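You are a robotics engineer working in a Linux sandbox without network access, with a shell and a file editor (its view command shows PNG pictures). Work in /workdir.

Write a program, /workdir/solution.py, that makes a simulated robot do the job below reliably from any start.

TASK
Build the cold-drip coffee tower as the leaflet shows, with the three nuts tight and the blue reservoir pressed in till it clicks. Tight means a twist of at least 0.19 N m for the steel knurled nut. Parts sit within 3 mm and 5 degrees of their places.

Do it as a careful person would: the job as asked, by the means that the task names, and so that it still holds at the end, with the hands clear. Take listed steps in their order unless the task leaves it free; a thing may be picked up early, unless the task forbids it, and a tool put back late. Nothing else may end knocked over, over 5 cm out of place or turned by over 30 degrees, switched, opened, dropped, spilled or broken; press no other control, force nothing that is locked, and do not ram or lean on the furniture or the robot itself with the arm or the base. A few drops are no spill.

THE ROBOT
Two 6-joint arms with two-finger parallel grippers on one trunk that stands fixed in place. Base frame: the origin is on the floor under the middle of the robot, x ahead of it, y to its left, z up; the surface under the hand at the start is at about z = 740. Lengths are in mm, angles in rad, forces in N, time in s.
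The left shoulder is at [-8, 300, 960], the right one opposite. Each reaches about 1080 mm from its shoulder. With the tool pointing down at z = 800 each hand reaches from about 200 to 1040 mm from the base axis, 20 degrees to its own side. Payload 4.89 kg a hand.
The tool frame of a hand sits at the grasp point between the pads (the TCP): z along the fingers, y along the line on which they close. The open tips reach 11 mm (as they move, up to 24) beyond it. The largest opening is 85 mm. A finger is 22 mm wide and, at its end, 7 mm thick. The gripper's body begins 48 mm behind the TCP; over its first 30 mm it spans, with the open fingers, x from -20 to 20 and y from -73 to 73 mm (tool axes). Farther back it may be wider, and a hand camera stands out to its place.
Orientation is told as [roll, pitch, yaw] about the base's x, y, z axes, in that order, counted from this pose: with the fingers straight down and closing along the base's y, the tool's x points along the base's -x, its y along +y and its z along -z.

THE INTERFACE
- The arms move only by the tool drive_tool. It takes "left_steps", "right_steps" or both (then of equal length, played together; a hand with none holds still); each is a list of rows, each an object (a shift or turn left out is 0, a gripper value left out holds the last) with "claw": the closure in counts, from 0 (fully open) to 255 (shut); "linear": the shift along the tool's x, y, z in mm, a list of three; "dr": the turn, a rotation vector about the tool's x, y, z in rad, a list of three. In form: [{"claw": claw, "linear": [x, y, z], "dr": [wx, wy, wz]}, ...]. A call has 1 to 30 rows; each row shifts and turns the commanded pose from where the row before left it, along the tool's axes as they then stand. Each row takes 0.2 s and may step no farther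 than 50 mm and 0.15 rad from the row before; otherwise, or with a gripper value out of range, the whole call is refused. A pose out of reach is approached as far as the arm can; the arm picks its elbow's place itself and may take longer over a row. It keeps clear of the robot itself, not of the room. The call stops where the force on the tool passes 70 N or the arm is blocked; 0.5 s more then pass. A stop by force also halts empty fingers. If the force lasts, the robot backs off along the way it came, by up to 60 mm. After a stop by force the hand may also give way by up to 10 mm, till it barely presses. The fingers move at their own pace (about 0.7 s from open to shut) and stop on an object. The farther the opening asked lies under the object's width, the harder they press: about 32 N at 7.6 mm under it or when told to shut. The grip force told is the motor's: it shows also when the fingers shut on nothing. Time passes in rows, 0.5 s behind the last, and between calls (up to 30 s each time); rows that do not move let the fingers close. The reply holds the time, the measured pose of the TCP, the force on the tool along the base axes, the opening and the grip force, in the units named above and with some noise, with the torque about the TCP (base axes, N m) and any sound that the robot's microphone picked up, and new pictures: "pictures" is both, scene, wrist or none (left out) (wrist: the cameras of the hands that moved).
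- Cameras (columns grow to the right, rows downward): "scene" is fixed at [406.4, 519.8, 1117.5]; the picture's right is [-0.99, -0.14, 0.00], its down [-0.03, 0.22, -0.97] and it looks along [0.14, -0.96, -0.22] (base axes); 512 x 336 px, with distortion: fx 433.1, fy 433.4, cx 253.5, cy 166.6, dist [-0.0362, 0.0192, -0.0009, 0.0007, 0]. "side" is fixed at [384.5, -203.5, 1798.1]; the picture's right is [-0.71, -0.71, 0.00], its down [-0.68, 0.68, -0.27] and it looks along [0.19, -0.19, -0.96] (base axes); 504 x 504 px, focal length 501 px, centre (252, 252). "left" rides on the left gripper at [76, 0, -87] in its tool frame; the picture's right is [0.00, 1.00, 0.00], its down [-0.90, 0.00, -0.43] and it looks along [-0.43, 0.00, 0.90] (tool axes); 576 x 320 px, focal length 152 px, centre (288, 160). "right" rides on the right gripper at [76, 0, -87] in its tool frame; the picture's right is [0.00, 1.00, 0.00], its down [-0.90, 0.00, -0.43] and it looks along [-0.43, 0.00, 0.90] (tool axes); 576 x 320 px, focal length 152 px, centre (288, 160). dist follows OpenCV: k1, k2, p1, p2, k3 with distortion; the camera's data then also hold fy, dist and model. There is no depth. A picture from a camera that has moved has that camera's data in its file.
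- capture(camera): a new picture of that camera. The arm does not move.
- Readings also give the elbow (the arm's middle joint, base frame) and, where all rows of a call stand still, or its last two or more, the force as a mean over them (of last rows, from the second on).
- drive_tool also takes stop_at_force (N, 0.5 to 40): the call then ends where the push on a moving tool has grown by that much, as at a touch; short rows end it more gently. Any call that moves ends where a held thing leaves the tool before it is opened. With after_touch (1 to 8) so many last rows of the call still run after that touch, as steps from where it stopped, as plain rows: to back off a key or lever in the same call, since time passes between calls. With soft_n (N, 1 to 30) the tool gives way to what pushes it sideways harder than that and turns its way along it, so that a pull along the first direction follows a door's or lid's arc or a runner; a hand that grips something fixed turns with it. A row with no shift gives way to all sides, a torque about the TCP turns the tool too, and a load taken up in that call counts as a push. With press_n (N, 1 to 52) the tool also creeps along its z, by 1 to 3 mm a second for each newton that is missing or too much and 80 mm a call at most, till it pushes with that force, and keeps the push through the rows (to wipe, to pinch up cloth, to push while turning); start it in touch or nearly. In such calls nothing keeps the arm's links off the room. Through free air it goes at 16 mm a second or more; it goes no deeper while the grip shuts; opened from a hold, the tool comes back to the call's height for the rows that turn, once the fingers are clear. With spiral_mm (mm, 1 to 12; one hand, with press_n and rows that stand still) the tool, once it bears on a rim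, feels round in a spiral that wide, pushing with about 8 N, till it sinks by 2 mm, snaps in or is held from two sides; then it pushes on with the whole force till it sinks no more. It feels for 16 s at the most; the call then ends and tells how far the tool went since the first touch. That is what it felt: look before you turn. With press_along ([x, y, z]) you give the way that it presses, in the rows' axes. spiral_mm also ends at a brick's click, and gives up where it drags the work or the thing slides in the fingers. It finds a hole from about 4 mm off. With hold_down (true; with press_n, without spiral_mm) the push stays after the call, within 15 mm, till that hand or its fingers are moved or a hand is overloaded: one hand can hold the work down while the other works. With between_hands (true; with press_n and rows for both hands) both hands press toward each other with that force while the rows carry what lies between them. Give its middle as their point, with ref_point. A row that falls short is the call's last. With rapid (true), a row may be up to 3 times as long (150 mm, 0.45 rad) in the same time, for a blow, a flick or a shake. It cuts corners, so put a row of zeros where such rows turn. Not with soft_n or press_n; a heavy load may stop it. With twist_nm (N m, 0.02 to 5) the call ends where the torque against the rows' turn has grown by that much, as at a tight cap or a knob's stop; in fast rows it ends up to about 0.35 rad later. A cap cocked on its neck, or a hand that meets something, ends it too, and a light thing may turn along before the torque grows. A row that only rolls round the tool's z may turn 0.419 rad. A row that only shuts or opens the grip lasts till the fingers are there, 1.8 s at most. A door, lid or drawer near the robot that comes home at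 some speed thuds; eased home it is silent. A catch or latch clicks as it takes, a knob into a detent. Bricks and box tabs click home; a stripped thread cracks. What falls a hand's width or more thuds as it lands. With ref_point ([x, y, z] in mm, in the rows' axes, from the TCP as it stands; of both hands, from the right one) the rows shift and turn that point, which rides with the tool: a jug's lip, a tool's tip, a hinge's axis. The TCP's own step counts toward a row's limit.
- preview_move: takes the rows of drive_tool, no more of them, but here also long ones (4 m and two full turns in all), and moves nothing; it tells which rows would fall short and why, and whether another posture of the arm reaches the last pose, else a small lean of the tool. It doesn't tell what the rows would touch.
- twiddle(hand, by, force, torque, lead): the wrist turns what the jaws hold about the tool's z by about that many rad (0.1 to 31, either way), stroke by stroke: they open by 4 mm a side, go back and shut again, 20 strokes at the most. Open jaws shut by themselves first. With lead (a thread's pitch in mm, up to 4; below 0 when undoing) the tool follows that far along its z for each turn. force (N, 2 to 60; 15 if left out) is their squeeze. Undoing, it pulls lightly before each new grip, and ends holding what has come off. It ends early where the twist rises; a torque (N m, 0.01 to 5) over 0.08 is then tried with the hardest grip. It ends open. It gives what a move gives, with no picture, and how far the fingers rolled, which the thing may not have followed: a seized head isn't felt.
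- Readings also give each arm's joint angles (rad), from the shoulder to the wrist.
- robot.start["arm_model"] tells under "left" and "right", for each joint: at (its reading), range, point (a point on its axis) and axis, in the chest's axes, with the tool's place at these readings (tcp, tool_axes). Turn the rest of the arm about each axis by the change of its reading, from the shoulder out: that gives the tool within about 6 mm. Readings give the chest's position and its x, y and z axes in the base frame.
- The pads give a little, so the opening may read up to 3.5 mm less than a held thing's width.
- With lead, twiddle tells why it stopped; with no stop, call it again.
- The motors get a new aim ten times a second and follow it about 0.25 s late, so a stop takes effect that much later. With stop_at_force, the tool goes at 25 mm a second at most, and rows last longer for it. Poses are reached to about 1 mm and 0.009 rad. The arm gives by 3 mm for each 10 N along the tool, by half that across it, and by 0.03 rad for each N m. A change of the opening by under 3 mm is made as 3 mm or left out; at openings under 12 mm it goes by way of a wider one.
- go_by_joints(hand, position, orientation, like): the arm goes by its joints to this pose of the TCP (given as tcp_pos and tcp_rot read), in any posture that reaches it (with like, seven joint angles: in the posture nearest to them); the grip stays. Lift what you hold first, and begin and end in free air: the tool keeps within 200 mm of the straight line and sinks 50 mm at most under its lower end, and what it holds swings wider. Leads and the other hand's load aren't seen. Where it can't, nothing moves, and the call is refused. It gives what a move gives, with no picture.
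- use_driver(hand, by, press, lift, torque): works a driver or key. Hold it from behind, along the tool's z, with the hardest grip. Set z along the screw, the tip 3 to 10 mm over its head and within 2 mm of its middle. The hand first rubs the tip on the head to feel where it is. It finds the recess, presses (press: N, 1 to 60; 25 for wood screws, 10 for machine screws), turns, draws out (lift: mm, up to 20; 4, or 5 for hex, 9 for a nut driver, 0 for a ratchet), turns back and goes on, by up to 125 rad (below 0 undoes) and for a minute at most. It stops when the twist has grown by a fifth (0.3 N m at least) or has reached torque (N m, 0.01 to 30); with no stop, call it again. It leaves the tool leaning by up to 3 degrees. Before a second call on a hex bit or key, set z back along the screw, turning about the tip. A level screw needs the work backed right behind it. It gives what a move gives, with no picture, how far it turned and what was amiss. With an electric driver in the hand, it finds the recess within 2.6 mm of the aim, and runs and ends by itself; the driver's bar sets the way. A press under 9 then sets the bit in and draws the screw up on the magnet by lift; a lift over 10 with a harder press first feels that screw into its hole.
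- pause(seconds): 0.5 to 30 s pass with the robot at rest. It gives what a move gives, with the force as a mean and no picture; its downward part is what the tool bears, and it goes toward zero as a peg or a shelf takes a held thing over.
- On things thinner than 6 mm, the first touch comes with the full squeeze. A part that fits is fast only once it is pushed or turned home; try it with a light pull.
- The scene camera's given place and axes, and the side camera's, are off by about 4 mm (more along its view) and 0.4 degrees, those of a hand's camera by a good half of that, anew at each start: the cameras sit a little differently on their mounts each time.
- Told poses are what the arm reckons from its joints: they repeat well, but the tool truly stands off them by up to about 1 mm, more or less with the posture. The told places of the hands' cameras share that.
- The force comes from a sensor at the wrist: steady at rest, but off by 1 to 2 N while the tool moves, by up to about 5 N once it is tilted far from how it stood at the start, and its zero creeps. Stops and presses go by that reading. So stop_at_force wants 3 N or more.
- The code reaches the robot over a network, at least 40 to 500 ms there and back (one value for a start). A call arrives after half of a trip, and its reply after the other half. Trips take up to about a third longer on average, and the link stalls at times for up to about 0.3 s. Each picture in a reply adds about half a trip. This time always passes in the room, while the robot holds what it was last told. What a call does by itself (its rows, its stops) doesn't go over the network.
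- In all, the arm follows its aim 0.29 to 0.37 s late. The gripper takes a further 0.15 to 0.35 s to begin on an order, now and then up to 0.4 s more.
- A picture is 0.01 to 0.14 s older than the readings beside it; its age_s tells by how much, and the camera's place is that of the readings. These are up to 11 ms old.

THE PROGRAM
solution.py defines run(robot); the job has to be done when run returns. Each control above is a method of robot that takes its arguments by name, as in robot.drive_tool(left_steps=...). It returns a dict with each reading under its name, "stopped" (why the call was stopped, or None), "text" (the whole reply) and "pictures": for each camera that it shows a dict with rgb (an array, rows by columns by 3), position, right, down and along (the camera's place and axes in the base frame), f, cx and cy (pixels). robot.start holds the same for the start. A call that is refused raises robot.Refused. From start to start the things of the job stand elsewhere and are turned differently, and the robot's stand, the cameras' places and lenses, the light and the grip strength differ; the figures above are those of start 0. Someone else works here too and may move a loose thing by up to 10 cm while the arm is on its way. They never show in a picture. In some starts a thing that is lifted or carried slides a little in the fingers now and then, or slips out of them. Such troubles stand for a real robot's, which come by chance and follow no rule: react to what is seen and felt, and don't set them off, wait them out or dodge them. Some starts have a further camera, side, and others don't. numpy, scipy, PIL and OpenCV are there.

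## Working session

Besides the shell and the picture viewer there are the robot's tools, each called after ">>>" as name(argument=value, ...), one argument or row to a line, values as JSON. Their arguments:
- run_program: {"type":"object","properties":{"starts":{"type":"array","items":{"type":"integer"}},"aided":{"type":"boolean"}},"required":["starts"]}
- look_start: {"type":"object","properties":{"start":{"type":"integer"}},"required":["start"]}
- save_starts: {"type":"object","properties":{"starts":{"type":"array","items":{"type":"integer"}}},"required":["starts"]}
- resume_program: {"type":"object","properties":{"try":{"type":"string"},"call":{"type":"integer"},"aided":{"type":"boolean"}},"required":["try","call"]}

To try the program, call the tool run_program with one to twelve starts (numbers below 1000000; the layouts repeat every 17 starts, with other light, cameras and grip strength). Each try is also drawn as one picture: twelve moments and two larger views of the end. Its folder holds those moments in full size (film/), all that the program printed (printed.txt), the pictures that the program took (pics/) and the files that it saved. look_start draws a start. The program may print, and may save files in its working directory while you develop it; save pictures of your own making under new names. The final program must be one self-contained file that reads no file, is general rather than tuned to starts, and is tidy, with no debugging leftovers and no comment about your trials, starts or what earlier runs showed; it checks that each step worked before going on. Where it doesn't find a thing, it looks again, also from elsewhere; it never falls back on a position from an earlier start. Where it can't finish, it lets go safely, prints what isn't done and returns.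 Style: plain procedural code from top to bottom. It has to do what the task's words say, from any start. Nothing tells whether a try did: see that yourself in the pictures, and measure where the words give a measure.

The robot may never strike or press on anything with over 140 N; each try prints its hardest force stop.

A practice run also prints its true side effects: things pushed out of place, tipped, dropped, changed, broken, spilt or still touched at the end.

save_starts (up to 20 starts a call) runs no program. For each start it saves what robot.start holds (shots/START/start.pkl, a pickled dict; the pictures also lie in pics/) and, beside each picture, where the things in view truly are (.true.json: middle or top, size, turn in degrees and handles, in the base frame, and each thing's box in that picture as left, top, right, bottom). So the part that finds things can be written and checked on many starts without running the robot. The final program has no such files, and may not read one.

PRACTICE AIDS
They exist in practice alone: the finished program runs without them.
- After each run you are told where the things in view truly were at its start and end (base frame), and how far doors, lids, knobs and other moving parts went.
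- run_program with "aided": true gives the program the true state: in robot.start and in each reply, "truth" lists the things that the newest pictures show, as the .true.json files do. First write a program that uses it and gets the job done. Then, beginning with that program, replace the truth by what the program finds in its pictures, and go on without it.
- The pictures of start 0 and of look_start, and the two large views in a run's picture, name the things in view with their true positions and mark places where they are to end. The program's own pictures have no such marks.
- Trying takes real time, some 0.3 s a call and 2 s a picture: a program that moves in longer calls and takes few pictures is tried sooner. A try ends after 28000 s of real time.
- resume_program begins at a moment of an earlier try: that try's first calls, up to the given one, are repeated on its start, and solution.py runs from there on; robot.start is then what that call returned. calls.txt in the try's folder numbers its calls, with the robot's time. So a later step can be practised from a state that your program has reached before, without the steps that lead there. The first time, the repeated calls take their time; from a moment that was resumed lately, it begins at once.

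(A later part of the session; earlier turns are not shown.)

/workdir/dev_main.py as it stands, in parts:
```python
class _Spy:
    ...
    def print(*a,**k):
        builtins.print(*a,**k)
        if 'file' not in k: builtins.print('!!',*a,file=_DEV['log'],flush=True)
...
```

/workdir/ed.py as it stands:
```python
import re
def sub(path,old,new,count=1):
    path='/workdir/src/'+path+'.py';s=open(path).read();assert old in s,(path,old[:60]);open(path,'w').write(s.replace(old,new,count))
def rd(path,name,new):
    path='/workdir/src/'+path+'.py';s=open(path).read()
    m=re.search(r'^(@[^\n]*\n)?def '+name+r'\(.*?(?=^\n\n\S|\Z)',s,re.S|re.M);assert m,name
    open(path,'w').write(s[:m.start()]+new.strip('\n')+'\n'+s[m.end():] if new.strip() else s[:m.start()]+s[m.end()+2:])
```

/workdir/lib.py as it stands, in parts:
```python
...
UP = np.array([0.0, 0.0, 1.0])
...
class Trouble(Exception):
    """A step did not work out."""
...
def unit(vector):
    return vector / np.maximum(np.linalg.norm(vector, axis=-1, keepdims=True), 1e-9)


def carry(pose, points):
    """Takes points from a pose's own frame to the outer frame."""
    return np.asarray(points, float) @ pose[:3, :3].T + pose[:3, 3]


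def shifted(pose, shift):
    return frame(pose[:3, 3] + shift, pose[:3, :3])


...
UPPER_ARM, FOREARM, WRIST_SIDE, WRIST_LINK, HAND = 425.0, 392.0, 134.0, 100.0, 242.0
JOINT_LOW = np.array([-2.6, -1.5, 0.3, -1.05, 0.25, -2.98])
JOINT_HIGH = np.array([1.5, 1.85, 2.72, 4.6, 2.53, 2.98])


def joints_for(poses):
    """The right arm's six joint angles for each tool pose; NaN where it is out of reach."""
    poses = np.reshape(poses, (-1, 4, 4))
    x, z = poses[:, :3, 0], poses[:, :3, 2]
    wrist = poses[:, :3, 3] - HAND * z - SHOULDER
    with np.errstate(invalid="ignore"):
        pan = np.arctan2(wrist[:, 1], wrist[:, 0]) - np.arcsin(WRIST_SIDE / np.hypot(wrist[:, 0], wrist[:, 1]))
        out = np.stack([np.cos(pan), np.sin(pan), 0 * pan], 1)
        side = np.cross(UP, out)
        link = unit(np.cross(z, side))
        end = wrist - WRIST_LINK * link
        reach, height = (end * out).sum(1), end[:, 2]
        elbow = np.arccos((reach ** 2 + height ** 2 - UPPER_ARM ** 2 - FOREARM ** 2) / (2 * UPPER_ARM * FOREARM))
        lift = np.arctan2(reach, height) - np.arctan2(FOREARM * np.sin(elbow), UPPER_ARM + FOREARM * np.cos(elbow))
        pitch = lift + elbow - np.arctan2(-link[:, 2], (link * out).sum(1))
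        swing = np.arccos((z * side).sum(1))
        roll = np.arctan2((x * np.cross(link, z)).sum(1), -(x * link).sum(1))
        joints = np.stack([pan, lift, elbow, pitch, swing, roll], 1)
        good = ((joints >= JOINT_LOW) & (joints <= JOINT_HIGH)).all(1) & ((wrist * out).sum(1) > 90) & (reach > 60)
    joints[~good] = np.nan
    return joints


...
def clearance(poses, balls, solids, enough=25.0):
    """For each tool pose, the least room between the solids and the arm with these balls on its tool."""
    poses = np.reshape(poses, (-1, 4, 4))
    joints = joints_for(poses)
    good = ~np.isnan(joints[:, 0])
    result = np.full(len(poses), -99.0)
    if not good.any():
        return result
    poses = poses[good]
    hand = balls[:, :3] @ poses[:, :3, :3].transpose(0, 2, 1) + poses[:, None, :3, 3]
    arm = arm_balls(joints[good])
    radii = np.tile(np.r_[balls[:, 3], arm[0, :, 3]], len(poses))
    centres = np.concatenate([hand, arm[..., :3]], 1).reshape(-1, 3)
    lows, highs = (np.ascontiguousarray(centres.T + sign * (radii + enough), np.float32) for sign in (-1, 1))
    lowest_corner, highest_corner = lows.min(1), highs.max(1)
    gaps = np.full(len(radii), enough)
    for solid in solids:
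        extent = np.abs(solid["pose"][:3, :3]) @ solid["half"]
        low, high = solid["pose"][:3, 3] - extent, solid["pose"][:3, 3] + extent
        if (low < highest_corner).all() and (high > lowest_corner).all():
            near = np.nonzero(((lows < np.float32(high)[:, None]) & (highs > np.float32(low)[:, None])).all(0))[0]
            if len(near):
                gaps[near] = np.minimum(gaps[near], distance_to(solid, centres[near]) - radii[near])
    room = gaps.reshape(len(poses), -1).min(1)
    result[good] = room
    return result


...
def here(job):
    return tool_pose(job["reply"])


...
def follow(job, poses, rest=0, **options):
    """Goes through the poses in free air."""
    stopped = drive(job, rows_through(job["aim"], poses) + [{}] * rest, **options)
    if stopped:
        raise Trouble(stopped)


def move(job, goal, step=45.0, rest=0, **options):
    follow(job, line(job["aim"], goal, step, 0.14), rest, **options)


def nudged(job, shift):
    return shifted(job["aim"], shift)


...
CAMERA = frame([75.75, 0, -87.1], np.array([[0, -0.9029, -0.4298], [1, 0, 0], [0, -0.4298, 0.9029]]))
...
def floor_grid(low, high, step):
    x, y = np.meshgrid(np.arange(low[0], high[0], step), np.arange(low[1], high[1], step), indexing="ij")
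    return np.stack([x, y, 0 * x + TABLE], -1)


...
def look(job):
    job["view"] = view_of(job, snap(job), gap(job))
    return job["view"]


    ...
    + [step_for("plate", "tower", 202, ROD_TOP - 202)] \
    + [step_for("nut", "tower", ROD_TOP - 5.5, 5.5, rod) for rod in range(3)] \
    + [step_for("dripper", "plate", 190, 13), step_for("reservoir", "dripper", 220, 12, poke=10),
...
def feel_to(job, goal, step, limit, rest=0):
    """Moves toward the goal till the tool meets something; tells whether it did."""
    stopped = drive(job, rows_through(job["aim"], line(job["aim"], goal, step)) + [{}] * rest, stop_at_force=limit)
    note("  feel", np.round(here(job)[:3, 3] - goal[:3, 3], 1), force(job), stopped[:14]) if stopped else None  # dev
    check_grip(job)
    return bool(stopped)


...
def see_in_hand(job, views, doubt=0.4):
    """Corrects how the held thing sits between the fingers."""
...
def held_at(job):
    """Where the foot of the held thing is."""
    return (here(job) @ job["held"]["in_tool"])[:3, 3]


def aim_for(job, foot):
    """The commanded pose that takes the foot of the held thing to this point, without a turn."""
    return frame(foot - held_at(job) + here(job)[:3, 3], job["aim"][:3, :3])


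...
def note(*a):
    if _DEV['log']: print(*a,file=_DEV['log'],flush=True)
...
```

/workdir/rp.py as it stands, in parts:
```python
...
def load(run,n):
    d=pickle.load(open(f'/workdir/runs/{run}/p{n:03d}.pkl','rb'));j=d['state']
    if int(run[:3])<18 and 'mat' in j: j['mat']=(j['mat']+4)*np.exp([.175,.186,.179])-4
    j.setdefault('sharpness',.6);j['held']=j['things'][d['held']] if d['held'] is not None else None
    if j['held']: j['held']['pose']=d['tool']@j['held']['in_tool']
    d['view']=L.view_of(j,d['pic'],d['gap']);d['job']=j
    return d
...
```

View /workdir/runs/019_start36/film.png

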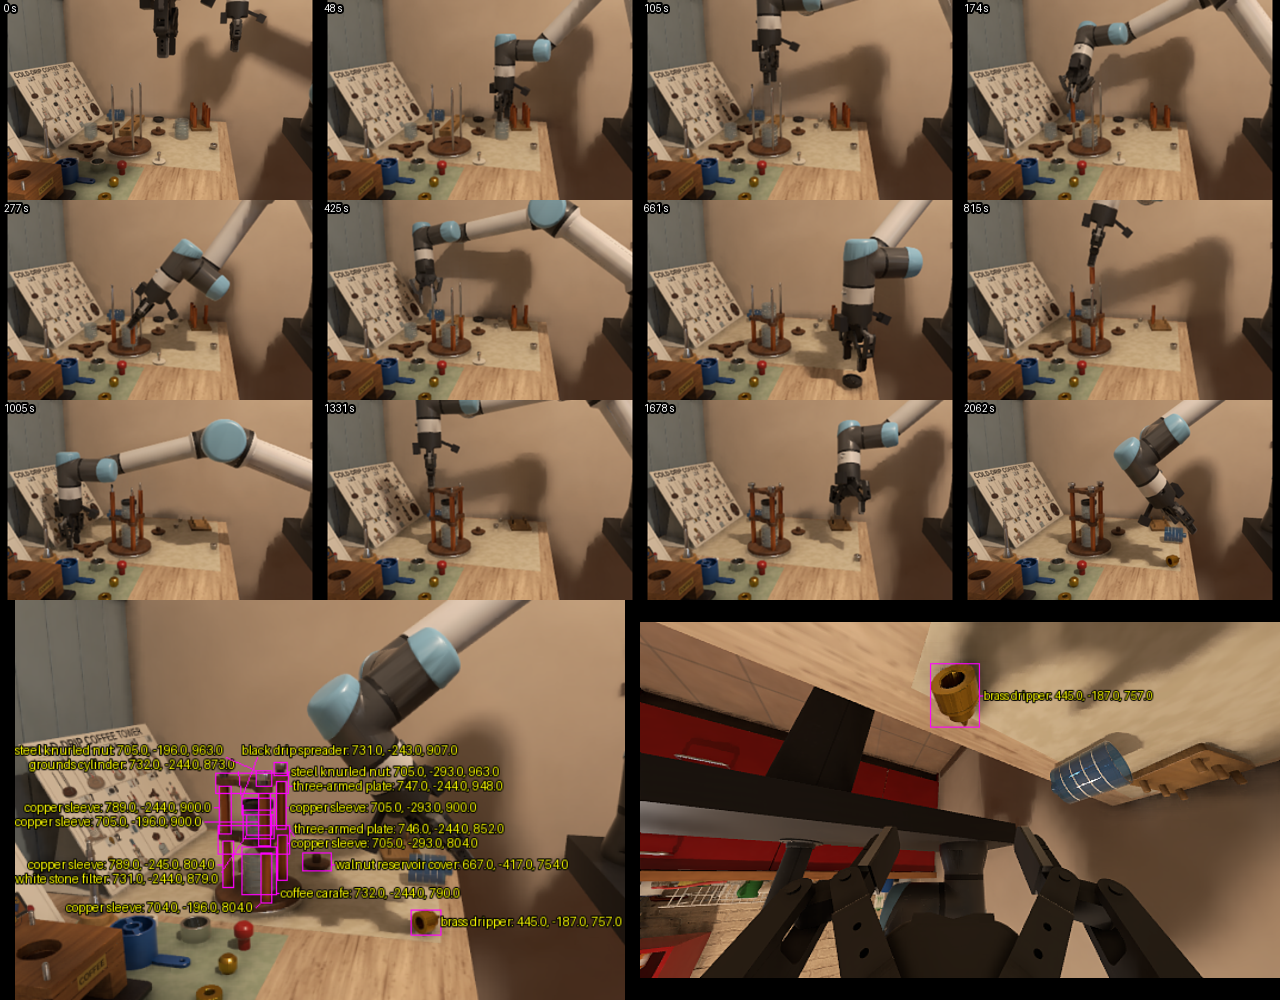

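```bash
cd /workdir && cat > q.py <<'EOF'
from rp import *
import glob
L.JOINT_LOW=L.JOINT_LOW-1;L.JOINT_HIGH=L.JOINT_HIGH+1
d=load('019_start36',152);print(L.joints_for(d['tool']).round(3),L.joints_for(d['job']['aim']).round(3))
s=pickle.load(open('shots/0/start.pkl','rb'))
print([j['range'] for j in s['arm_model']['right']['joints']] if 'joints' in s['arm_model']['right'] else s['arm_model']['right'])
EOF
python3 q.py; awk '/== step 4 /,/== step 5 /' runs/019_start28/log.txt | grep -v "pic\b" | cut -c1-170 | head -30;  awk '/== step 11 /,/== step 12 /' runs/019_start28/log.txt | grep -v "pic\b" | cut -c1-170 | head -24
```

```text
[[0.315 0.423 1.775 1.513 1.709 2.986]] [[0.314 0.423 1.774 1.512 1.708 2.984]]
{'at': [-0.55362, -0.30927, 0.0, 2.05582, 1.74777, 1.57115, -0.55275], 'range': [[-2.96706, 2.96706], [-1.65806, 1.95477], [0.0, 0.0], [0.03491, 2.86234], [-1.15192, 4.76475], [-2.96706, 2.96706], [-3.05433, 3.05433]], 'point': [[60.0, -420.0, 0.0], [132.6, -302.6, 0.0], [132.6, -302.6, 0.0], [-46.3, -346.0, 404.8], [282.0, -549.0, 336.3], [348.7, -440.9, 336.3], [433.9, -493.6, 236.4]], 'axis': [[0.0, 0.0, 1.0], [0.5258, 0.8506, 0.0], [0.0, 0.0, 0.0], [0.5258, 0.8506, 0.0], [-0.5258, -0.8506, 0.0], [-0.8506, 0.5258, -0.0012], [0.0008, -0.0009, -1.0]], 'slides': [False, False, False, False, False, False, False], 'tcp': [434.0, -493.7, 94.4], 'tool_axes': [[-1.0, 0.0008, -0.0008], [0.0008, 1.0, -0.0009], [0.0008, -0.0009, -1.0]]}
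== step 4 call 169
  tower 0.56 [ 0.1  0.3 -0.1] [ 0.001 -0.001  0.004]
plate final -15 10/10 [ 790. -206.  740.] tilt 0 t=427
  confirm 0.72 0.73 0.79 [0.1 0.5 0.1]
  confirm 0.63 0.64 0.75 [ 0.3  0.5 -0. ]
  grip gap 28.1 of 28.0 [0.51 0.01 1.81]
  in hand 0.77 [-0.  -0.   0.6]
  in hand 0.52 [0.1 0.1 0.1]
  tower 0.60 [1.6 0.8 0.4] [-0.003  0.     0.024]
  in hand 0.50 [0.1 0.  0. ]
  tower 0.57 [-0.2 -0.   0.3] [-0.002  0.001 -0.   ]
  poke [-0.3  0.6 -6.3]
  feel [-0.  -0.2 18.7] [0.7 0.3 2.8] stopped in row
  down 108.5T [ 0.9 -0.5]
  feel [-0.1 -0.3 10.1] [0.2 0.9 1.7] stopped in row
  down 108.6T
  down 97.3 [-1.  -1.5]
  down 72.9
  down 47.6
  down 22.1
  down 4.5
  feel [ 0.4 -0.1  6.1] [-0.2  0.8  2.9] stopped in row
  down 0.1T
  seat [ 0.1 -1.   0.1]
  opened 33.7 [0.1  0.92 1.85]
  tower 0.60 [-0.4 -0.2  0. ] [ 0.002 -0.002  0.   ]
  tower 0.41 [-0.1 -0.   0.5] [ 0.    -0.002  0.002]
  seen 0.78 rest 0.77 [-0.  -0.3  0.1] 0.6
  seated TRUE [-7.9 11.2  0. ] t0
== step 5 call 214
== step 11 call 401
  tower 0.52 [ 0.6 -0.1 -0.4] [-0.002 -0.002  0.002]
search bar1.13 rac0.94 dri1.18 pla1.15 cov1.15 nut0.90 nut0.89 nut0.77 res0.86t19 []
reservoir park 46 10/10 [ 727. -453.  750.] tilt 19 t=1011
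  confirm 0.57 0.58 0.84 [ 0.3 -0.1  0.1]
  confirm 0.54 0.54 0.85 [ 0.9  0.1 -0.1]
  grip gap 55.9 of 56 [-1.84 -0.58  0.77]
  in hand 0.80 [ 0.3 -0.1  0.3] -> #11 +0.20 [ -0.6  -3.1 -27.6] a0.01
  in hand 0.84 [-0.3  0.   0. ]
!! plate: the reservoir has shifted so that the hand has no room
  in hand 0.83 [-0. -0.  0.]
  opened 69.5 [-0.3   1.76  3.39]
search bar1.13 rac0.94 dri1.18 pla1.15 cov1.15 nut0.90 nut0.89 nut0.77 res0.86t90 []
plate final 0 10/10 [ 788. -387.  740.] tilt 0 t=1092
  confirm 0.72 0.72 0.78 [ 0.1 -0.1  0. ]
  confirm 0.65 0.65 0.78 [0.1 0.2 0.3]
  grip gap 28.1 of 28.0 [ 0.01 -0.74  0.93]
  in hand 0.82 [-0.3  0.   0.2]
  in hand 0.69 [ 0.1  0.  -0. ]
  tower 0.61 [-0.1 -0.4  0.1] [-0.001  0.     0.002]
  in hand 0.69 [-0.   0.  -0.1]
  tower 0.60 [-0.4 -0.1 -0.2] [-0.001  0.001 -0.002]
  poke [-0.1  0.4 -5.4]
  down 4.1
```

```bash
cd /workdir && python3 - <<'EOF'
from ed import *
sub('10_arm','''JOINT_LOW = np.array([-2.6, -1.5, 0.3, -1.05, 0.25, -2.98])
JOINT_HIGH = np.array([1.5, 1.85, 2.72, 4.6, 2.53, 2.98])
''','''JOINT_LOW = np.array([-2.6, -1.55, 0.22, -1.11, 0.2, -3.04])
JOINT_HIGH = np.array([1.5, 1.9, 2.77, 4.66, 2.58, 3.04])


def leeway(joints):
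    """How far, as a rough length, the arm is from the ends of its joints' travel and from its own shoulder."""
    lift, elbow, pitch = joints.T[1:4]
    reach = UPPER_ARM * np.sin(lift) + FOREARM * np.sin(lift + elbow)
    travel_left = np.minimum(joints - JOINT_LOW, JOINT_HIGH - joints).min(1)
    return np.min([150 * travel_left, reach - 50, reach + WRIST_LINK * np.cos(lift + elbow - pitch) - 80], 0)
''')
sub('10_arm','''        good = ((joints >= JOINT_LOW) & (joints <= JOINT_HIGH)).all(1) & ((wrist * out).sum(1) > 90) & (reach > 60)
    joints[~good] = np.nan
''','''        joints[~(leeway(joints) > 0)] = np.nan
''')
sub('10_arm','''    room = gaps.reshape(len(poses), -1).min(1)
    result[good] = room
''','''    result[good] = np.minimum(gaps.reshape(len(poses), -1).min(1), leeway(joints[good]))
''')
sub('10_arm','''the least room between the solids and the arm with these balls on its tool."""''','''the least room that the solids and its own limits leave the arm with these balls on its tool."""''')
EOF
./mk; grep -n "clearance(" src/*.py | cut -c1-210; awk '/== step 1[234] /,/== step 15 /' runs/019_start8/log.txt | grep -v "pic\b\|feel" | cut -c1-130 | awk '/finds no way/{f=1} {a[NR]=$0} f&&!d{for(i=NR-48;i<=NR;i++)print a[i];d=1}' | tr '\n' ';' | sed 's/  */ /g'
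```

```text
src/10_arm.py:109:def clearance(poses, balls, solids, enough=25.0):
src/25_route.py:8:    end_rooms = np.minimum(clearance([start, goal], balls, solids, room) - 0.5, room)
src/25_route.py:18:        nodes = [start, goal] + [pose for pose, free in zip(stops, clearance(stops, balls, solids)) if free > room + 2]
src/25_route.py:39:                    if (clearance(fine, balls, solids, room + 1) < wanted).any():
src/25_route.py:51:    rooms = clearance(column, balls, solids, 13)
src/45_look.py:54:            if clearance(goal, hand_balls(85), solids_of(job))[0] > 12:
src/45_look.py:121:    worth = np.where(clearance(poses, balls, solids_of(job), 14) > 12.5, 1.0, 0) * np.where(hidden, 50, 130) \
src/50_plan.py:68:    return np.minimum(clearance(tools, balls, world[0], AMPLE_ROOM - 3.5) + 3.5, clearance(tools, balls, world[1], AMPLE_ROOM))
src/50_plan.py:99:            if clearance(way, hand_balls(round(opening)), solids_at(kind, pose)).min() > 1.0:
src/55_choose.py:107:        near = [part for part in parts if clearance(way, hand_balls(round(take(grip)["opening"])), solids_for([part])).min() < LEAST_ROOM]
src/55_choose.py:172:        if room_for([start, end], 0, world).min() >= LEAST_ROOM and clearance(way_out(start, 0, rise), balls, own).min() > 2 \
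src/60_act.py:177:    rooms = clearance(column, balls, solids_of(job) + list(also))
src/60_act.py:259:    for pose, room in zip(poses, clearance(poses, carried_balls(job), solids_of(job))):
 twiddle [ 689.1 -294.1 983.1] the twist at the wrist rose to the torque asked for 4.136 None 35.1; opened 35.1 [-0.24 -0.06 0.19]; tower 0.61 [ 0.7 0.7 -0.5] [-0. -0. 0.008]; tower 0.57 [ 0.7 0.7 -0.5] [-0. -0.001 0.008]; seen 0.96 rest 0.69 [-0.4 -0.2 -0.2] 0.5; seated TRUE [ 0.3 -0.7 0. ] t0;== step 13 call 515;search bar1.09 rac0.86 res1.11t90 dri1.06 cov1.12 nut0.62 nut0.70 [];nut final 0 10/10 [ 355. -546. 740.] tilt 0 t=1176; confirm 0.38 0.39 0.51 [ 0.3 -0. 0. ]; way up 1 0.37 0.20; confirm 0.39 0.40 0.53 [-0.2 0. -0.1]; grip gap 24.4 of 24.6 [ 0.01 -0.33 1.19]; in hand 0.54 [ 0.1 -0.1 0.1]; in hand 0.63 [ 0. 0. -0.]; tower 0.48 [-0.1 -0.6 -0.4] [-0. 0.003 -0.001]; in hand 0.64 [-0. 0. -0.]; tower 0.49 [-0.3 -0.3 -0.7] [-0.001 0.003 0.003]; poke [-0.1 0.2 -0.4]; poke [0.9 0.1 0.8]; poke [-0.6 0.2 -0.6]; poke [-1.5 0. 0.5]; in hand 0.68 [-0. 0. -0.]; poke [ 2.3 -0.2 1.6]; poke [-0.1 -0.8 0.8]; poke [ 0.5 0.3 -0.3]; poke [-2.1 0.4 1. ]; in hand 0.66 [-0. -0. -0.]; poke [ 1.3 -1.5 1.5]; poke [-0.4 1.4 -0.4]; poke [-1.2 -1. 1. ]; poke [1.3 1. 0.8]; in hand 0.62 [-0. 0. -0.]; poke [-3. -1.1 1.7]; poke [3.4 0.5 1.6]; poke [-1.5 1.3 0.5]; poke [ 3.6 -0.9 1.7]; in hand 0.61 [0. 0. 0.]; poke [-3.7 0.8 1.5]; poke [-0.2 -2.2 1.6]; poke [2.1 1.8 1.9]; poke [-4.4 -0.7 1.6]; in hand 0.65 [-0. -0. -0.]; poke [0.2 1.8 0.5]; poke [5. 0.5 1.7]; poke [ 2.6 -1.4 1.6]; poke [-2.7 -2.4 1.7]; in hand 0.62 [-0. -0. -0.];!! nut: the nut finds no way in;
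```

```bash
cd /workdir && for r in 2 7 8 28 17 18 27 41 42 36; do echo -n "$r: "; awk '/== step 12 /,/== step 15 /' runs/019_start$r/log.txt | grep "poke\|down\|  seat \|== step\|twiddle" | sed 's/the twist.*for//; s/twiddle \[[^]]* \([0-9.]*\) *\]/tw \1/; s/== step \([0-9]*\).*/|/; s/None//g; s/poke/p/;s/down/d/' | awk '{printf "%s;",$0}' | sed 's/  */ /g' | cut -c1-520; echo; done
```

```text
2: |; p [ 0.1 -0.1 0.6]; p [-1.1 -0.1 -4.5]; d 1.0T [0.9 1. ]; seat [-1.1 -0.1 1. ]; tw 986.9 18.326 35.1; tw 983.1 15.708 35.1; tw 981.2 4.171 35.1;|; p [-0.6 -0. 0.2]; p [0.4 0.1 1.1]; p [-1.2 -0.6 -4.2]; d 1.3T [ 0.2 -1.5]; seat [-1. -0.9 1.3]; tw 987.6 18.5 37.2; tw 984.7 15.708 35.1; tw 984.2 4.171 35.6;|; p [ 0. -0.4 -4.3]; d 0.2T [-1.6 0.2]; seat [-0.3 -0.2 0.2]; tw 988.1 18.326 35.1; tw 986.7 15.708 35.1; tw 986.6 4.171 35.6;|;

7: |; p [-0.3 -0.3 -1. ]; p [ 0.4 -0.2 -0.2]; p [-1.4 -0.3 -1.7]; p [1.7 0.1 0.9]; p [-0.5 0.7 -0.3]; p [-1.6 -0.3 -0.7]; p [ 0.4 -0.7 -0.4]; p [1.1 1.3 0.8]; p [ 2.9 -0.2 0.8]; p [-1.7 0.3 -0.3]; p [-1. -1. -4.1]; d -0.1T; seat [-0.5 -1.1 -0.1]; tw 988.1 18.326 38.0; tw 985.6 15.708 38.0; tw 985.5 4.206 37.2;|; p [ 0.3 -0.5 -0. ]; p [-1.5 -0.1 -4.9]; d 0.5T; seat [-1.5 -0. 0.5]; tw 988.8 18.326 37.2; tw 986.4 15.708 35.2; tw 985.3 4.206 35.2;|; p [-0.4 0. -4.4]; d -0.4T [-2.2 -0.3]; seat [-0.7 0.4 -0.4]; tw 18.5 35.2

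8: |; p [-0.2 -0.5 -4.7]; d 0.8T; seat [-0.1 -0.5 0.8]; tw 988.3 18.326 35.1; tw 984.5 15.708 35.1; tw 983.1 4.136 35.1;|; p [-0.1 0.2 -0.4]; p [0.9 0.1 0.8]; p [-0.6 0.2 -0.6]; p [-1.5 0. 0.5]; p [ 2.3 -0.2 1.6]; p [-0.1 -0.8 0.8]; p [ 0.5 0.3 -0.3]; p [-2.1 0.4 1. ]; p [ 1.3 -1.5 1.5]; p [-0.4 1.4 -0.4]; p [-1.2 -1. 1. ]; p [1.3 1. 0.8]; p [-3. -1.1 1.7]; p [3.4 0.5 1.6]; p [-1.5 1.3 0.5]; p [ 3.6 -0.9 1.7]; p [-3.7 0.8 1.5]; p [-0.2 -2.2 1.6]; p [2.1 1.8 1.9]; p [-4.4 -0.7 1.6]; p [0.2 1.8 0.5]; p [5. 0.5 1.7]; p [

28: |; p [-0.2 0. -5.2]; d 0.3T; seat [-0.3 -0. 0.3]; tw 18.326 35.2; tw 985.7 15.708 35.2; tw 983.8 4.259 35.2;|; p [-0.1 0.2 -1.3]; p [ 1.6 -0.2 0.1]; p [-1.3 -0.2 -3.7]; d 0.0T; seat [-1. -0.2 0. ]; tw 989.4 18.326 37.6; tw 986.9 15.708 37.2; tw 986.1 3.578 36.4;|; p [-0.1 -0.4 -0.4]; p [1.7 0.2 1.4]; p [-1.2 -0.5 0.1]; p [-0.6 1.5 1.1]; p [ 1. -1.2 0.1]; p [-1.9 0.1 0.4]; p [0.7 1.2 1.1]; p [ 2.3 -0.4 1. ]; p [-2.8 -0.7 -0.3]; p [-0.7 -1.4 -0.9]; p [3.2 1.5 1.3]; p [-3. 0.9 0.5]; p [-0.5 -0.2 -0.4]; p [ 3.9 -0.5 1.

17: |; p [ 0. 0.5 -0.3]; p [-0.7 -0.1 -5.1]; d 0.4T [2.1 0.9]; seat [-0.7 -0.1 0.4]; tw 987.8 18.326 35.3; tw 15.708 35.3; tw 985.1 4.189 35.3;|; p [-0. 0.3 -4.1]; d 0.2T [-1.4 1.4]; seat [-0.8 0.2 0.2]; tw 989.4 18.326 37.6; tw 985.9 15.708 37.6; tw 985.4 3.962 37.6;|;

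18: |; p [ 0.3 0.1 -5.1]; d 0.4T; seat [0.2 0.2 0.4]; tw 989.2 18.5 35.2; tw 986.7 15.708 35.2; tw 985.2 3.508 35.2;|; p [-0.3 0.3 -5. ]; d 0.4T; seat [-0.3 0.3 0.4]; tw 989.8 18.326 36.5; tw 987.4 15.708 35.2; tw 987.1 3.508 35.5;|; p [-0.1 -0.1 -4.3]; d -0.0T; seat [ 0.3 0.1 -0. ]; tw 989.3 18.326 36.5; tw 985.7 15.708 37.1; tw 984.5 3.491 35.2;|;

27: |; p [-0.2 0.1 -4.3]; d -0.4T; seat [-0.2 -0.1 -0.4]; tw 988.1 18.326 37.6; tw 984.5 15.708 37.1; tw 983.7 4.206 35.2;|; p [ 0. -0.2 -4.6]; d -0.3T [-2.3 1.6]; d -0.2T; seat [-0.9 0.4 -0.2]; tw 988.2 18.151 35.2; tw 15.708 35.2; tw 983.7 4.66 35.2;|; p [-0.6 -0.1 -4.5]; d -0.4T [-2.3 -0.9]; d -0.2T; seat [-0.9 0. -0.2]; tw 988.9 18.326 35.2; tw 985.4 15.708 35.2; tw 983.4 4.206 35.2;|;

41: |; p [-0. -0.6 -5.2]; d -0.4T [ 1.4 -1.7]; seat [ 0.3 -0.9 -0.4]; tw 987.3 18.326 37.5; tw 15.708 37.5; tw 983.3 4.206 36.7;|; p [-0.2 -0.3 -4.1]; d 0.4T; seat [-0.5 -0.3 0.4]; tw 987.5 18.326 35.1; tw 984.4 15.708 35.1; tw 4.224 35.1;|; p [-0.4 -0.5 -5.5]; d 0.0T; seat [-0.4 -0.5 0. ]; tw 989.6 18.5 38.1; tw 987.1 15.708 38.1; tw 986.6 4.206 37.3;|;

42: |; p [-0.2 0.3 -1.3]; p [0.9 0.2 0. ]; p [-1.2 -0. -4. ]; d -0.5T; seat [-0.9 0.3 -0.5]; tw 987.4 18.326 35.3; tw 984.1 15.708 35.3; tw 982.8 4.241 34.7;|; p [ 0. 0.5 -0.2]; p [-1.4 0.3 -4.7]; d -0.1T [-1. 2.5]; d -0.3T; seat [-1.6 0.8 -0.3]; tw 987.1 18.326 36.7; tw 984.7 15.708 35.3; tw 4.712 35.3;|; p [ 0.3 0.4 -0.2]; p [-1. 0.2 -1.2]; p [ 2. -0.4 0.7]; p [ 0.3 -1.5 0.6]; p [-2.1 0.1 -0.6]; p [1.1 0.8 0.2]; p [-1.4 -0.4 -0.6]; p [-0.8 1.3 -4.3]; d 0.1T [-1.9 -1.1]; seat [-1.3 0.9 0.1]; tw 987.4 18.5 36.1; tw 984

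36: |; p [ 0.1 -0.6 -4.7]; d 0.8T; seat [ 0.1 -0.6 0.8]; tw 986.1 18.326 34.8; tw 15.708 34.8; tw 4.136 34.8;|; p [ 0. 0.1 -4.5]; d 0.9T; seat [0.1 0.1 0.9]; tw 988.5 18.151 35.2; tw 985.8 15.708 35.2; tw 985.6 4.136 35.2;|; p [ 0.5 0.3 -5. ]; d 0.5T; seat [0.5 0.3 0.5]; tw 988.5 18.326 37.2; tw 985.4 15.708 35.2; tw 984.9 4.136 35.2;|;
```

```bash
cd /workdir && cat > q.py <<'EOF'
from lib import *
def fits(offsets,landings):
    landings=np.array(landings)
    distances=np.linalg.norm((offsets[...,None,:]-landings)[...,:2],axis=-1)
    misses=[landings[:,2]-slope*np.minimum(distances,2.4) for slope in (0,1.1)]
    return sum(np.prod((1+(m-m.mean(-1,keepdims=True))**2)**-2.5,-1) for m in misses)
def trial(r,cap,slope,use,rad=1.0,sm=2.5):
    c=r.standard_t(5,2)*[.9,.6];top=r.normal(1.2,.5)
    offsets=floor_grid((-8,-8),(8.1,8.1),.25)*[1,1,0]
    b=(1+(offsets[...,0]/3)**2+(offsets[...,1]/1.6)**2)**-2.5;Ls=[]
    for a in range(24):
        o=offsets.reshape(-1,3)[np.argmax(gaussian_filter(b*(fits(offsets,Ls) if use and Ls else 1),sm))]
        p=o[:2]+r.normal(0,.3,2);d=np.linalg.norm(p-c)
        if d<cap: return a+1
        l=np.r_[p+r.normal(0,.2,2),top-slope*max(2.3-d,0)+r.normal(0,.25)];Ls.append(l)
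        for pl,db in ((l*[1,1,0],.85),(o,.4)): b*=1-db*np.exp(-(np.linalg.norm(offsets-pl,axis=-1)/rad)**4)
    return 40
for cap,slope in ((.5,1.2),(.8,1.2),(.8,0),(1.1,0)):
  for use,rad,sm in ((0,1,2.5),(1,1,2.5),(1,.75,2),(1,.6,1.5)):
    r=np.random.default_rng(0);n=np.array([trial(r,cap,slope,use,rad,sm) for _ in range(200)]);print(cap,slope,use,rad,n.mean().round(1),(n>8).mean(),(n>24).mean())
EOF
python3 q.py
```

```text
0.5 1.2 0 1 23.5 0.67 0.495
0.5 1.2 1 1 5.4 0.16 0.0
0.5 1.2 1 0.75 5.3 0.13 0.005
0.5 1.2 1 0.6 5.1 0.135 0.005
0.8 1.2 0 1 7.6 0.22 0.09
0.8 1.2 1 1 3.2 0.04 0.0
0.8 1.2 1 0.75 3.6 0.04 0.005
0.8 1.2 1 0.6 3.5 0.06 0.005
0.8 0 0 1 7.6 0.22 0.09
0.8 0 1 1 5.9 0.205 0.03
0.8 0 1 0.75 5.4 0.185 0.025
0.8 0 1 0.6 5.6 0.185 0.03
1.1 0 0 1 3.4 0.1 0.01
1.1 0 1 1 2.8 0.07 0.005
1.1 0 1 0.75 3.0 0.06 0.01
1.1 0 1 0.6 3.5 0.08 0.015
```

```bash
cd /workdir && python3 - <<'EOF'
from ed import *
rd('60_act','enter','''def explains_heights(offsets, landings):
    """How well each place of the hole explains the heights of the landings, on a flat rim or on one with a bevel."""
    distances = np.linalg.norm((offsets[..., None, :] - landings)[..., :2], axis=-1)
    misses = [np.array(landings)[:, 2] - slope * np.minimum(distances, 2.4) for slope in (0, 1.1)]
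    return sum(np.prod((1 + (miss - miss.mean(-1, keepdims=True)) ** 2) ** -2.5, -1) for miss in misses)


def enter(job, step, seat):
    """Lowers the held thing past the rim that takes it; each landing on the rim rules out the places round it."""
    held, mouth, sink = job["held"], carry(seat, step["entry"] * UP), min(step["entry"] / 2, 4.0)
    offsets, landings = floor_grid((-8, -8), (8.1, 8.1), 0.25) * [1, 1, 0], []
    along_view = unit((mouth - (here(job) @ CAMERA)[:3, 3]) * [1, 1, 0])
    belief = (1 + (offsets @ along_view / 3.0) ** 2 + (offsets @ np.cross(UP, along_view) / 1.6) ** 2) ** -2.5
    for attempt in range(24):
        hope = belief * explains_heights(offsets, landings) if landings else belief
        offset = offsets.reshape(-1, 3)[np.argmax(gaussian_filter(hope, 2.5))]
        follow(job, [aim_for(job, [*(mouth + offset)[:2], held_at(job)[2]])])
        touched = feel_to(job, aim_for(job, mouth + offset - (sink + 1.5) * UP), 0.8, step["poke"])
        landed = held_at(job) - mouth
        note("  poke", np.round([landed @ along_view, landed @ np.cross(UP, along_view), landed[2]], 1))  # dev
        if not touched or landed[2] < -sink:
            return
        landings.append(landed)
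        for place, doubt in ((landed * [1, 1, 0], 0.85), (offset, 0.4)):
            belief *= 1 - doubt * np.exp(-(np.linalg.norm(offsets - place, axis=-1) / 0.9) ** 4)
        if landed[2] > 3:
            felt, landings = np.linalg.inv(here(job)) @ shifted(here(job) @ held["in_tool"], -landed[2] * UP), []
            held.update(gripped=felt, in_tool=felt)
        move(job, nudged(job, max(3.5 - landed[2], 3.5) * UP), rest=1)
        if attempt % 4 == 3 or landed[2] > 3:
            see_in_hand(job, [look(job)], 0.2)
    raise Trouble(f"the {held['kind']} finds no way in")
''')
sub('55_choose','''ROD_TOP - 5.5, 5.5, rod)''','''ROD_TOP - 5.5, 5.5, rod, poke=5)''')
EOF
./mk; cat summ.py; python3 summ.py 019_start{7,8,28,17,18,27,41,42} 2>&1 | cut -c1-300
```

```text
import re,sys,glob
for run in sys.argv[1:]:
    txt=open(f'runs/{run}/log.txt').read().split('== step ');o=[re.search(r'sharpness (\S+)',txt[0]).group(1)]
    for t in txt[1:]:
        i=t.split()[0];f=[]
        p=len(re.findall('  poke',t));w=len(re.findall(r'down \S+T',t));ih=re.findall(r'-> #(\d+) \+(\S+) \[(.*?)\] a(\S+)',t);pics=len(re.findall('  pic ',t))
        if p>2: f.append(f'pk{p}')
        if w>2: f.append(f'w{w}')
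        for a,b,c,d in ih:
            n=sum(float(x)**2 for x in c.split())**.5
            if n>1.5 or float(d)>.03: f.append(f'ih#{a}:{n:.0f}/{d[1:]}+{b[1:]}')
        for m in re.findall(r'!! \w+: (.*)',t): f.append('!'+('slip' if 'left the tool' in m else ''.join(x[0] for x in m.split()[2:]) if m.startswith('the ') else m[:14]))
        if 'push ' in t: f.append('PUSH')
        s=re.findall(r'seat \[(.*?)\]',t)
        if s and i!='6' and abs(float(s[-1].split()[2]))>2: f.append('z'+s[-1].split()[2])
        if len(re.findall('  seen ',t))>1: f.append('relook')
        if f: o.append(f"{i}:"+','.join(f))
    print(run[4:].replace('start','s'),' '.join(o))
s7 0.68 0:ih#2:2/.00+.02,!inwiw 7:!slip 9:ih#5:10/.00+.16 12:pk11 16:!msatr,!msatr
s8 0.53 0:!inbtf 1:!inwiw 2:pk3 4:w4 5:ih#4:7/.00+.06 8:ih#3:5/.02+.00,z-4.6 10:pk12 11:pk3 13:pk25,!fnwi 15:pk5 17:!slip
s28 0.57 2:pk3 3:pk3 4:w3 9:pk3 11:ih#11:28/.01+.20,!hsstthhnr 13:pk3 14:pk17 16:ih#17:14/.01+.42,z-5.6
s17 0.63 1:pk3 3:pk3
s18 0.55 1:pk8 8:pk3 9:ih#2:2/.01+.00,z-2.1 11:pk9,ih#39:2/.05+.05
s27 0.68 1:pk3
s41 0.66 4:w9,z2.1 16:!msatr
s42 0.53 1:pk3 11:w3 12:pk3 14:pk8 15:pk3
```

```bash
cd /workdir && awk '/== step 16 /,/== step 17 /' runs/019_start28/log.txt | grep -v "pic\b" | cut -c1-150 | tr '\n' ';' | sed 's/  */ /g'; echo; echo; awk '/== step 11 /,/== step 12 /' runs/019_start18/log.txt | grep -v "pic\b\|feel" | cut -c1-150 | tr '\n' ';' | sed 's/  */ /g'; echo; echo; awk '/== step 4 /,/== step 5 /' runs/019_start41/log.txt | grep -v "pic\b\|feel" | cut -c1-150 | tr '\n' ';' | sed 's/  */ /g'; echo; echo; awk '/== step 8 /,/== step 9 /' runs/019_start8/log.txt | grep -v "pic\b\|feel" | cut -c1-150 | tr '\n' ';' | sed 's/  */ /g'; echo; echo; awk '/== step 7 /,/== step 8 /' runs/019_start2/log.txt | grep -v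 "pic\b\|feel" | cut -c1-150 | tr '\n' ';' | sed 's/  */ /g'
```

```text
== step 16 call 660;search bar1.13 rac0.94 cov1.15 res0.92t90 [];reservoir final 38 10/10 [416. -62. 768.] tilt 90 t=2017; confirm 0.57 0.68 0.82 [ 0.3 0.5 -0.3] [ 0.3 0.6 -3.8]; confirm 0.60 0.63 0.82 [ 0.1 0.8 -0.3]; grip gap 55.9 of 56 [-1.18 1.73 4.49]; in hand 0.96 [-0. 0.2 0. ] -> #17 +0.42 [ 0.2 -13.6 0.3] a0.01; in hand 0.94 [ 0. 0. -0.]; tower 0.62 [-0.4 -0.1 0.6] [-0.001 0. 0.001]; receiver 0.00 [0. 0. 0.]; in hand 0.96 [ 0.1 0. -0. ]; tower 0.60 [-0.3 -0.1 0.4] [-0.001 0.002 -0.002]; receiver 0.70 [-0.7 0.2 -0.2]; poke [ 0.2 -0.1 -6. ]; down -5.6; seat [ 0.8 -0. -5.6]; press [ 631.6 -192.9 1004.3] None [-1.26 -1.75 23.8 ] snap; opened 61.5 [-1.91 -2.08 0.81]; tower 0.48 [ 0.4 0.1 -0.4] [-0.002 -0.002 -0.003]; tower 0.44 [ 0.3 0. -0.4] [-0.002 -0.002 -0.005]; seen 0.92 rest 0.96 [ 0.1 -0.1 1.2] 1.2; seated ;== step 17 call 695;

== step 11 call 410; tower 0.40 [0.5 0.3 0.4] [ 0.001 -0.001 -0.002];search bar1.15 rac0.89 dri1.09 cov1.13 nut0.87 nut0.84 nut0.82 res0.93t90 pla0.95 [];reservoir park 56 10/10 [ 666. -410. 782.] tilt 90 t=1050; confirm 0.61 0.63 0.79 [ 0.6 -0.2 -0.1]; confirm 0.61 0.61 0.83 [-0.1 -0.4 -0.2]; grip gap 55.0 of 56 [0. 1.01 2.41]; in hand 0.84 [0.1 0.7 0.2] -> #39 +0.05 [ 0.1 -0.9 1.2] a0.05; in hand 0.74 [ 0.1 -0. 0. ]; opened 69.4 [-0.38 1.07 2.49];plate final 0 10/10 [ 684. -379. 740.] tilt 0 t=1104; confirm 0.71 0.71 0.76 [-0.6 0.5 0.1]; confirm 0.65 0.66 0.75 [-0.3 0.5 0.7]; grip gap 28.2 of 28.0 [0.79 0.9 1.7 ]; in hand 0.77 [-0.2 0.2 0.9]; in hand 0.67 [-0.1 0.1 0. ]; tower 0.57 [-0. 0.2 0.6] [ 0.002 0.001 -0.008]; in hand 0.68 [ 0. -0. -0.]; tower 0.57 [-0.2 0.2 0.7] [ 0.003 0.002 -0.004]; poke [-0.1 0.4 1.8]; poke [1. 0.3 2.1]; poke [-1.5 0.3 1.6]; poke [-0.5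 -1.1 2. ]; in hand 0.68 [ 0. -0. -0.] -> #1 +0.01 [ 0.2 -0.2 -0.8] a0.00; poke [ 2.7 -0.7 1.1]; poke [-2.5 -0.7 0.9]; poke [ 1. -1. 1.]; poke [1.5 1.1 1. ]; in hand 0.68 [0. 0.1 0. ]; poke [-0.5 1.6 -6.2]; down 4.2; down 0.7T; seat [-0.2 1.5 0.7]; opened 33.9 [0.7 0.68 1.03]; tower 0.60 [0.5 0.5 0.5] [-0.001 -0.001 0.007]; tower 0.25 [0. 0.4 0.1] [0. 0.001 0.011]; seen 0.86 rest 0.86 [-0.2 0. 0.3] 0.7; seated TRUE [12.4 0.3 0. ] t0;== step 12 call 495;

== step 4 call 159; tower 0.64 [-0.6 -0.1 -0.5] [-0.002 0.002 -0.004];plate final -15 10/10 [ 780. -478. 740.] tilt 0 t=379; confirm 0.77 0.78 0.74 [-0.2 -0.4 0.1]; confirm 0.69 0.69 0.71 [-0.2 -0.1 0.1]; grip gap 28.1 of 28.0 [ 0.51 -0.89 0.71]; in hand 0.82 [-0.1 0.2 0.2]; in hand 0.63 [-0. -0. 0.1]; tower 0.65 [-0. -1. -0.1] [-0.002 -0. -0.003]; in hand 0.65 [-0. -0. 0.]; tower 0.66 [-0.2 0. -0.2] [-0.001 0.001 0.001]; poke [ 0.2 0.2 -6.2]; down 106.8T; down 105.2T; down 105.4T; down 104.8T; down 103.4T; down 102.5T; down 102.6T [0.7 3. ]; down 92.5 [-2.2 2.1]; down 67.5; down 42.4; down 17.6 [ 1.1 -1.6]; down 4.2; down 3.2T; down 2.1T; seat [-0.1 0.7 2.1]; opened 33.5 [ 0.7 -0.93 0.11]; tower 0.64 [-0.3 -0.1 -0.1] [-0.002 0. -0.002]; tower 0.50 [0.1 0.1 0.1] [-0.001 -0.001 0. ]; seen 0.75 rest 0.74 [-0.4 -0.1 -0.3] 0.9; seated TRUE [14.1 0.2 0. ] t0;== step 5 call 223;

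== step 8 call 313;sleeve final 0 10/7 [ 462. -560. 752.] tilt 0 t=623; confirm 0.64 0.69 0.84 [ 0.4 -0.6 0.1] [ 1.4 -1.7 0.4]; confirm 0.62 0.65 0.87 [ 0.3 -0.5 0.1]; grip gap 15.9 of 16 [-0.29 0.13 1.28]; in hand 0.74 [ 0.5 -0.4 -0.1] -> #3 +0.00 [ 0.9 -1. -4.5] a0.02; in hand 0.92 [0.1 0. 0. ]; tower 0.56 [-0. -0.2 0.4] [ 0. 0. -0.004]; in hand 0.85 [0.1 0. 0. ]; tower 0.54 [-0.1 0.1 0.2] [-0. 0.002 0.001]; poke [-1.1 0.1 -3.5]; poke [ 0.9 0.5 -4.7]; down 79.0; down 53.5 [-0.7 0.4]; down 28.5; down 4.2; down -4.6; down -4.6; down -4.6T; seat [ 1.4 0.4 -4.6]; opened 21.8 [ 0.24 -0.04 0.48]; tower 0.50 [ 0.3 -0. -0.3] [ 0.001 0.001 -0.007]; tower 0.53 [ 0.2 0.2 -0.3] [-0.001 0.002 -0. ]; seen 0.81 rest 0.85 [ 0.7 -1.8 0.3] 2.0; seated TRUE [-0.2 0.1 0. ] t0;== step 9 call 348;

== step 7 call 301;spreader park 30 8/8 [ 698. -571. 740.] tilt 0 t=688; confirm 0.50 0.59 0.86 [-1. -1.2 -0.2] [ 0.1 -2.9 -3.7]; way up 1 0.48 0.46; confirm 0.44 0.59 0.57 [-1. -1.3 -0.6] [ 0.4 -3.3 -3.1];!! spreader: the spreader is not where it was;search bar1.08 rac0.88 res0.96t90 dri1.06t90 sle0.98 sle0.97 pla1.02 cov0.98 nut0.93 nut0.85 nut0.77 sle0.94 spr0.91 [];spreader park 30 8/8 [ 697. -572. 740.] tilt 0 t=723; confirm 0.51 0.60 0.85 [-0.4 -0.3 -0.4] [ 0.6 -1.7 -3.5]; way up 1 0.48 0.48; confirm 0.46 0.61 0.68 [-0.3 -0.3 -0.6] [ 1.2 -2.3 -3.5];!! spreader: the spreader is not where it was;search bar1.08 rac0.88 res0.96t90 dri1.06t90 sle0.98 sle0.97 pla1.02 cov0.98 nut0.93 nut0.85 nut0.77 sle0.94 spr0.88 [];spreader park 30 8/8 [ 697. -572. 740.] tilt 0 t=760; confirm 0.51 0.55 0.82 [-0.1 -0.5 -0.2]; way up 1 0.46 0.48; confirm 0.45 0.57 0.54 [-0.3 -0.2 -0.5] [ 1.2 -1.9 -3.3]; grip gap 51.7 of 52 [ 1.03 0.85 -1.41]; in hand 0.68 [ 0.3 -0.4 -0.7]; in hand 0.67 [ 0. 0. -0.2]; opened 64.8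 [ 3.06 2.14 -1.3 ];spreader final 0 10/7 [ 498. -134. 740.] tilt 0 t=804; confirm 0.40 0.38 0.68 [-0.7 -0.7 -0.2]; way up 1 0.53 0.42; confirm 0.64 0.66 0.77 [-0. 0.3 -0.3]; grip gap 51.7 of 52 [0.73 0.81 0.67]; in hand 0.81 [ 0.3 0.1 -1.4]; in hand 0.80 [ 0.1 0. -0.2]; tower 0.53 [-0.3 0.3 -0.9] [0.002 0.001 0.008]; receiver 0.69 [ 0.6 1. -0. ]; in hand 0.83 [ 0.2 0.1 -0.2]; tower 0.53 [-0.1 -0. -1.1] [ 0.002 0.003 -0.004]; receiver 0.61 [ 0.6 0.9 -0.2]; poke [ 0.2 -0. -5.1]; down -0.4T; seat [ 0.2 -0.1 -0.4]; opened 58.8 [1.04 1.21 0.3 ]; tower 0.56 [-0.2 -0.1 -0.5] [-0. 0.002 -0.005]; tower 0.55 [-0.2 -0.1 -0.5] [-0. 0.002 -0.005]; seen 1.03 rest 0.84 [ 0.8 1. -1.2] 1.8; seated TRUE [0.8 0.2 0.5] t0;== step 8 call 373;
```

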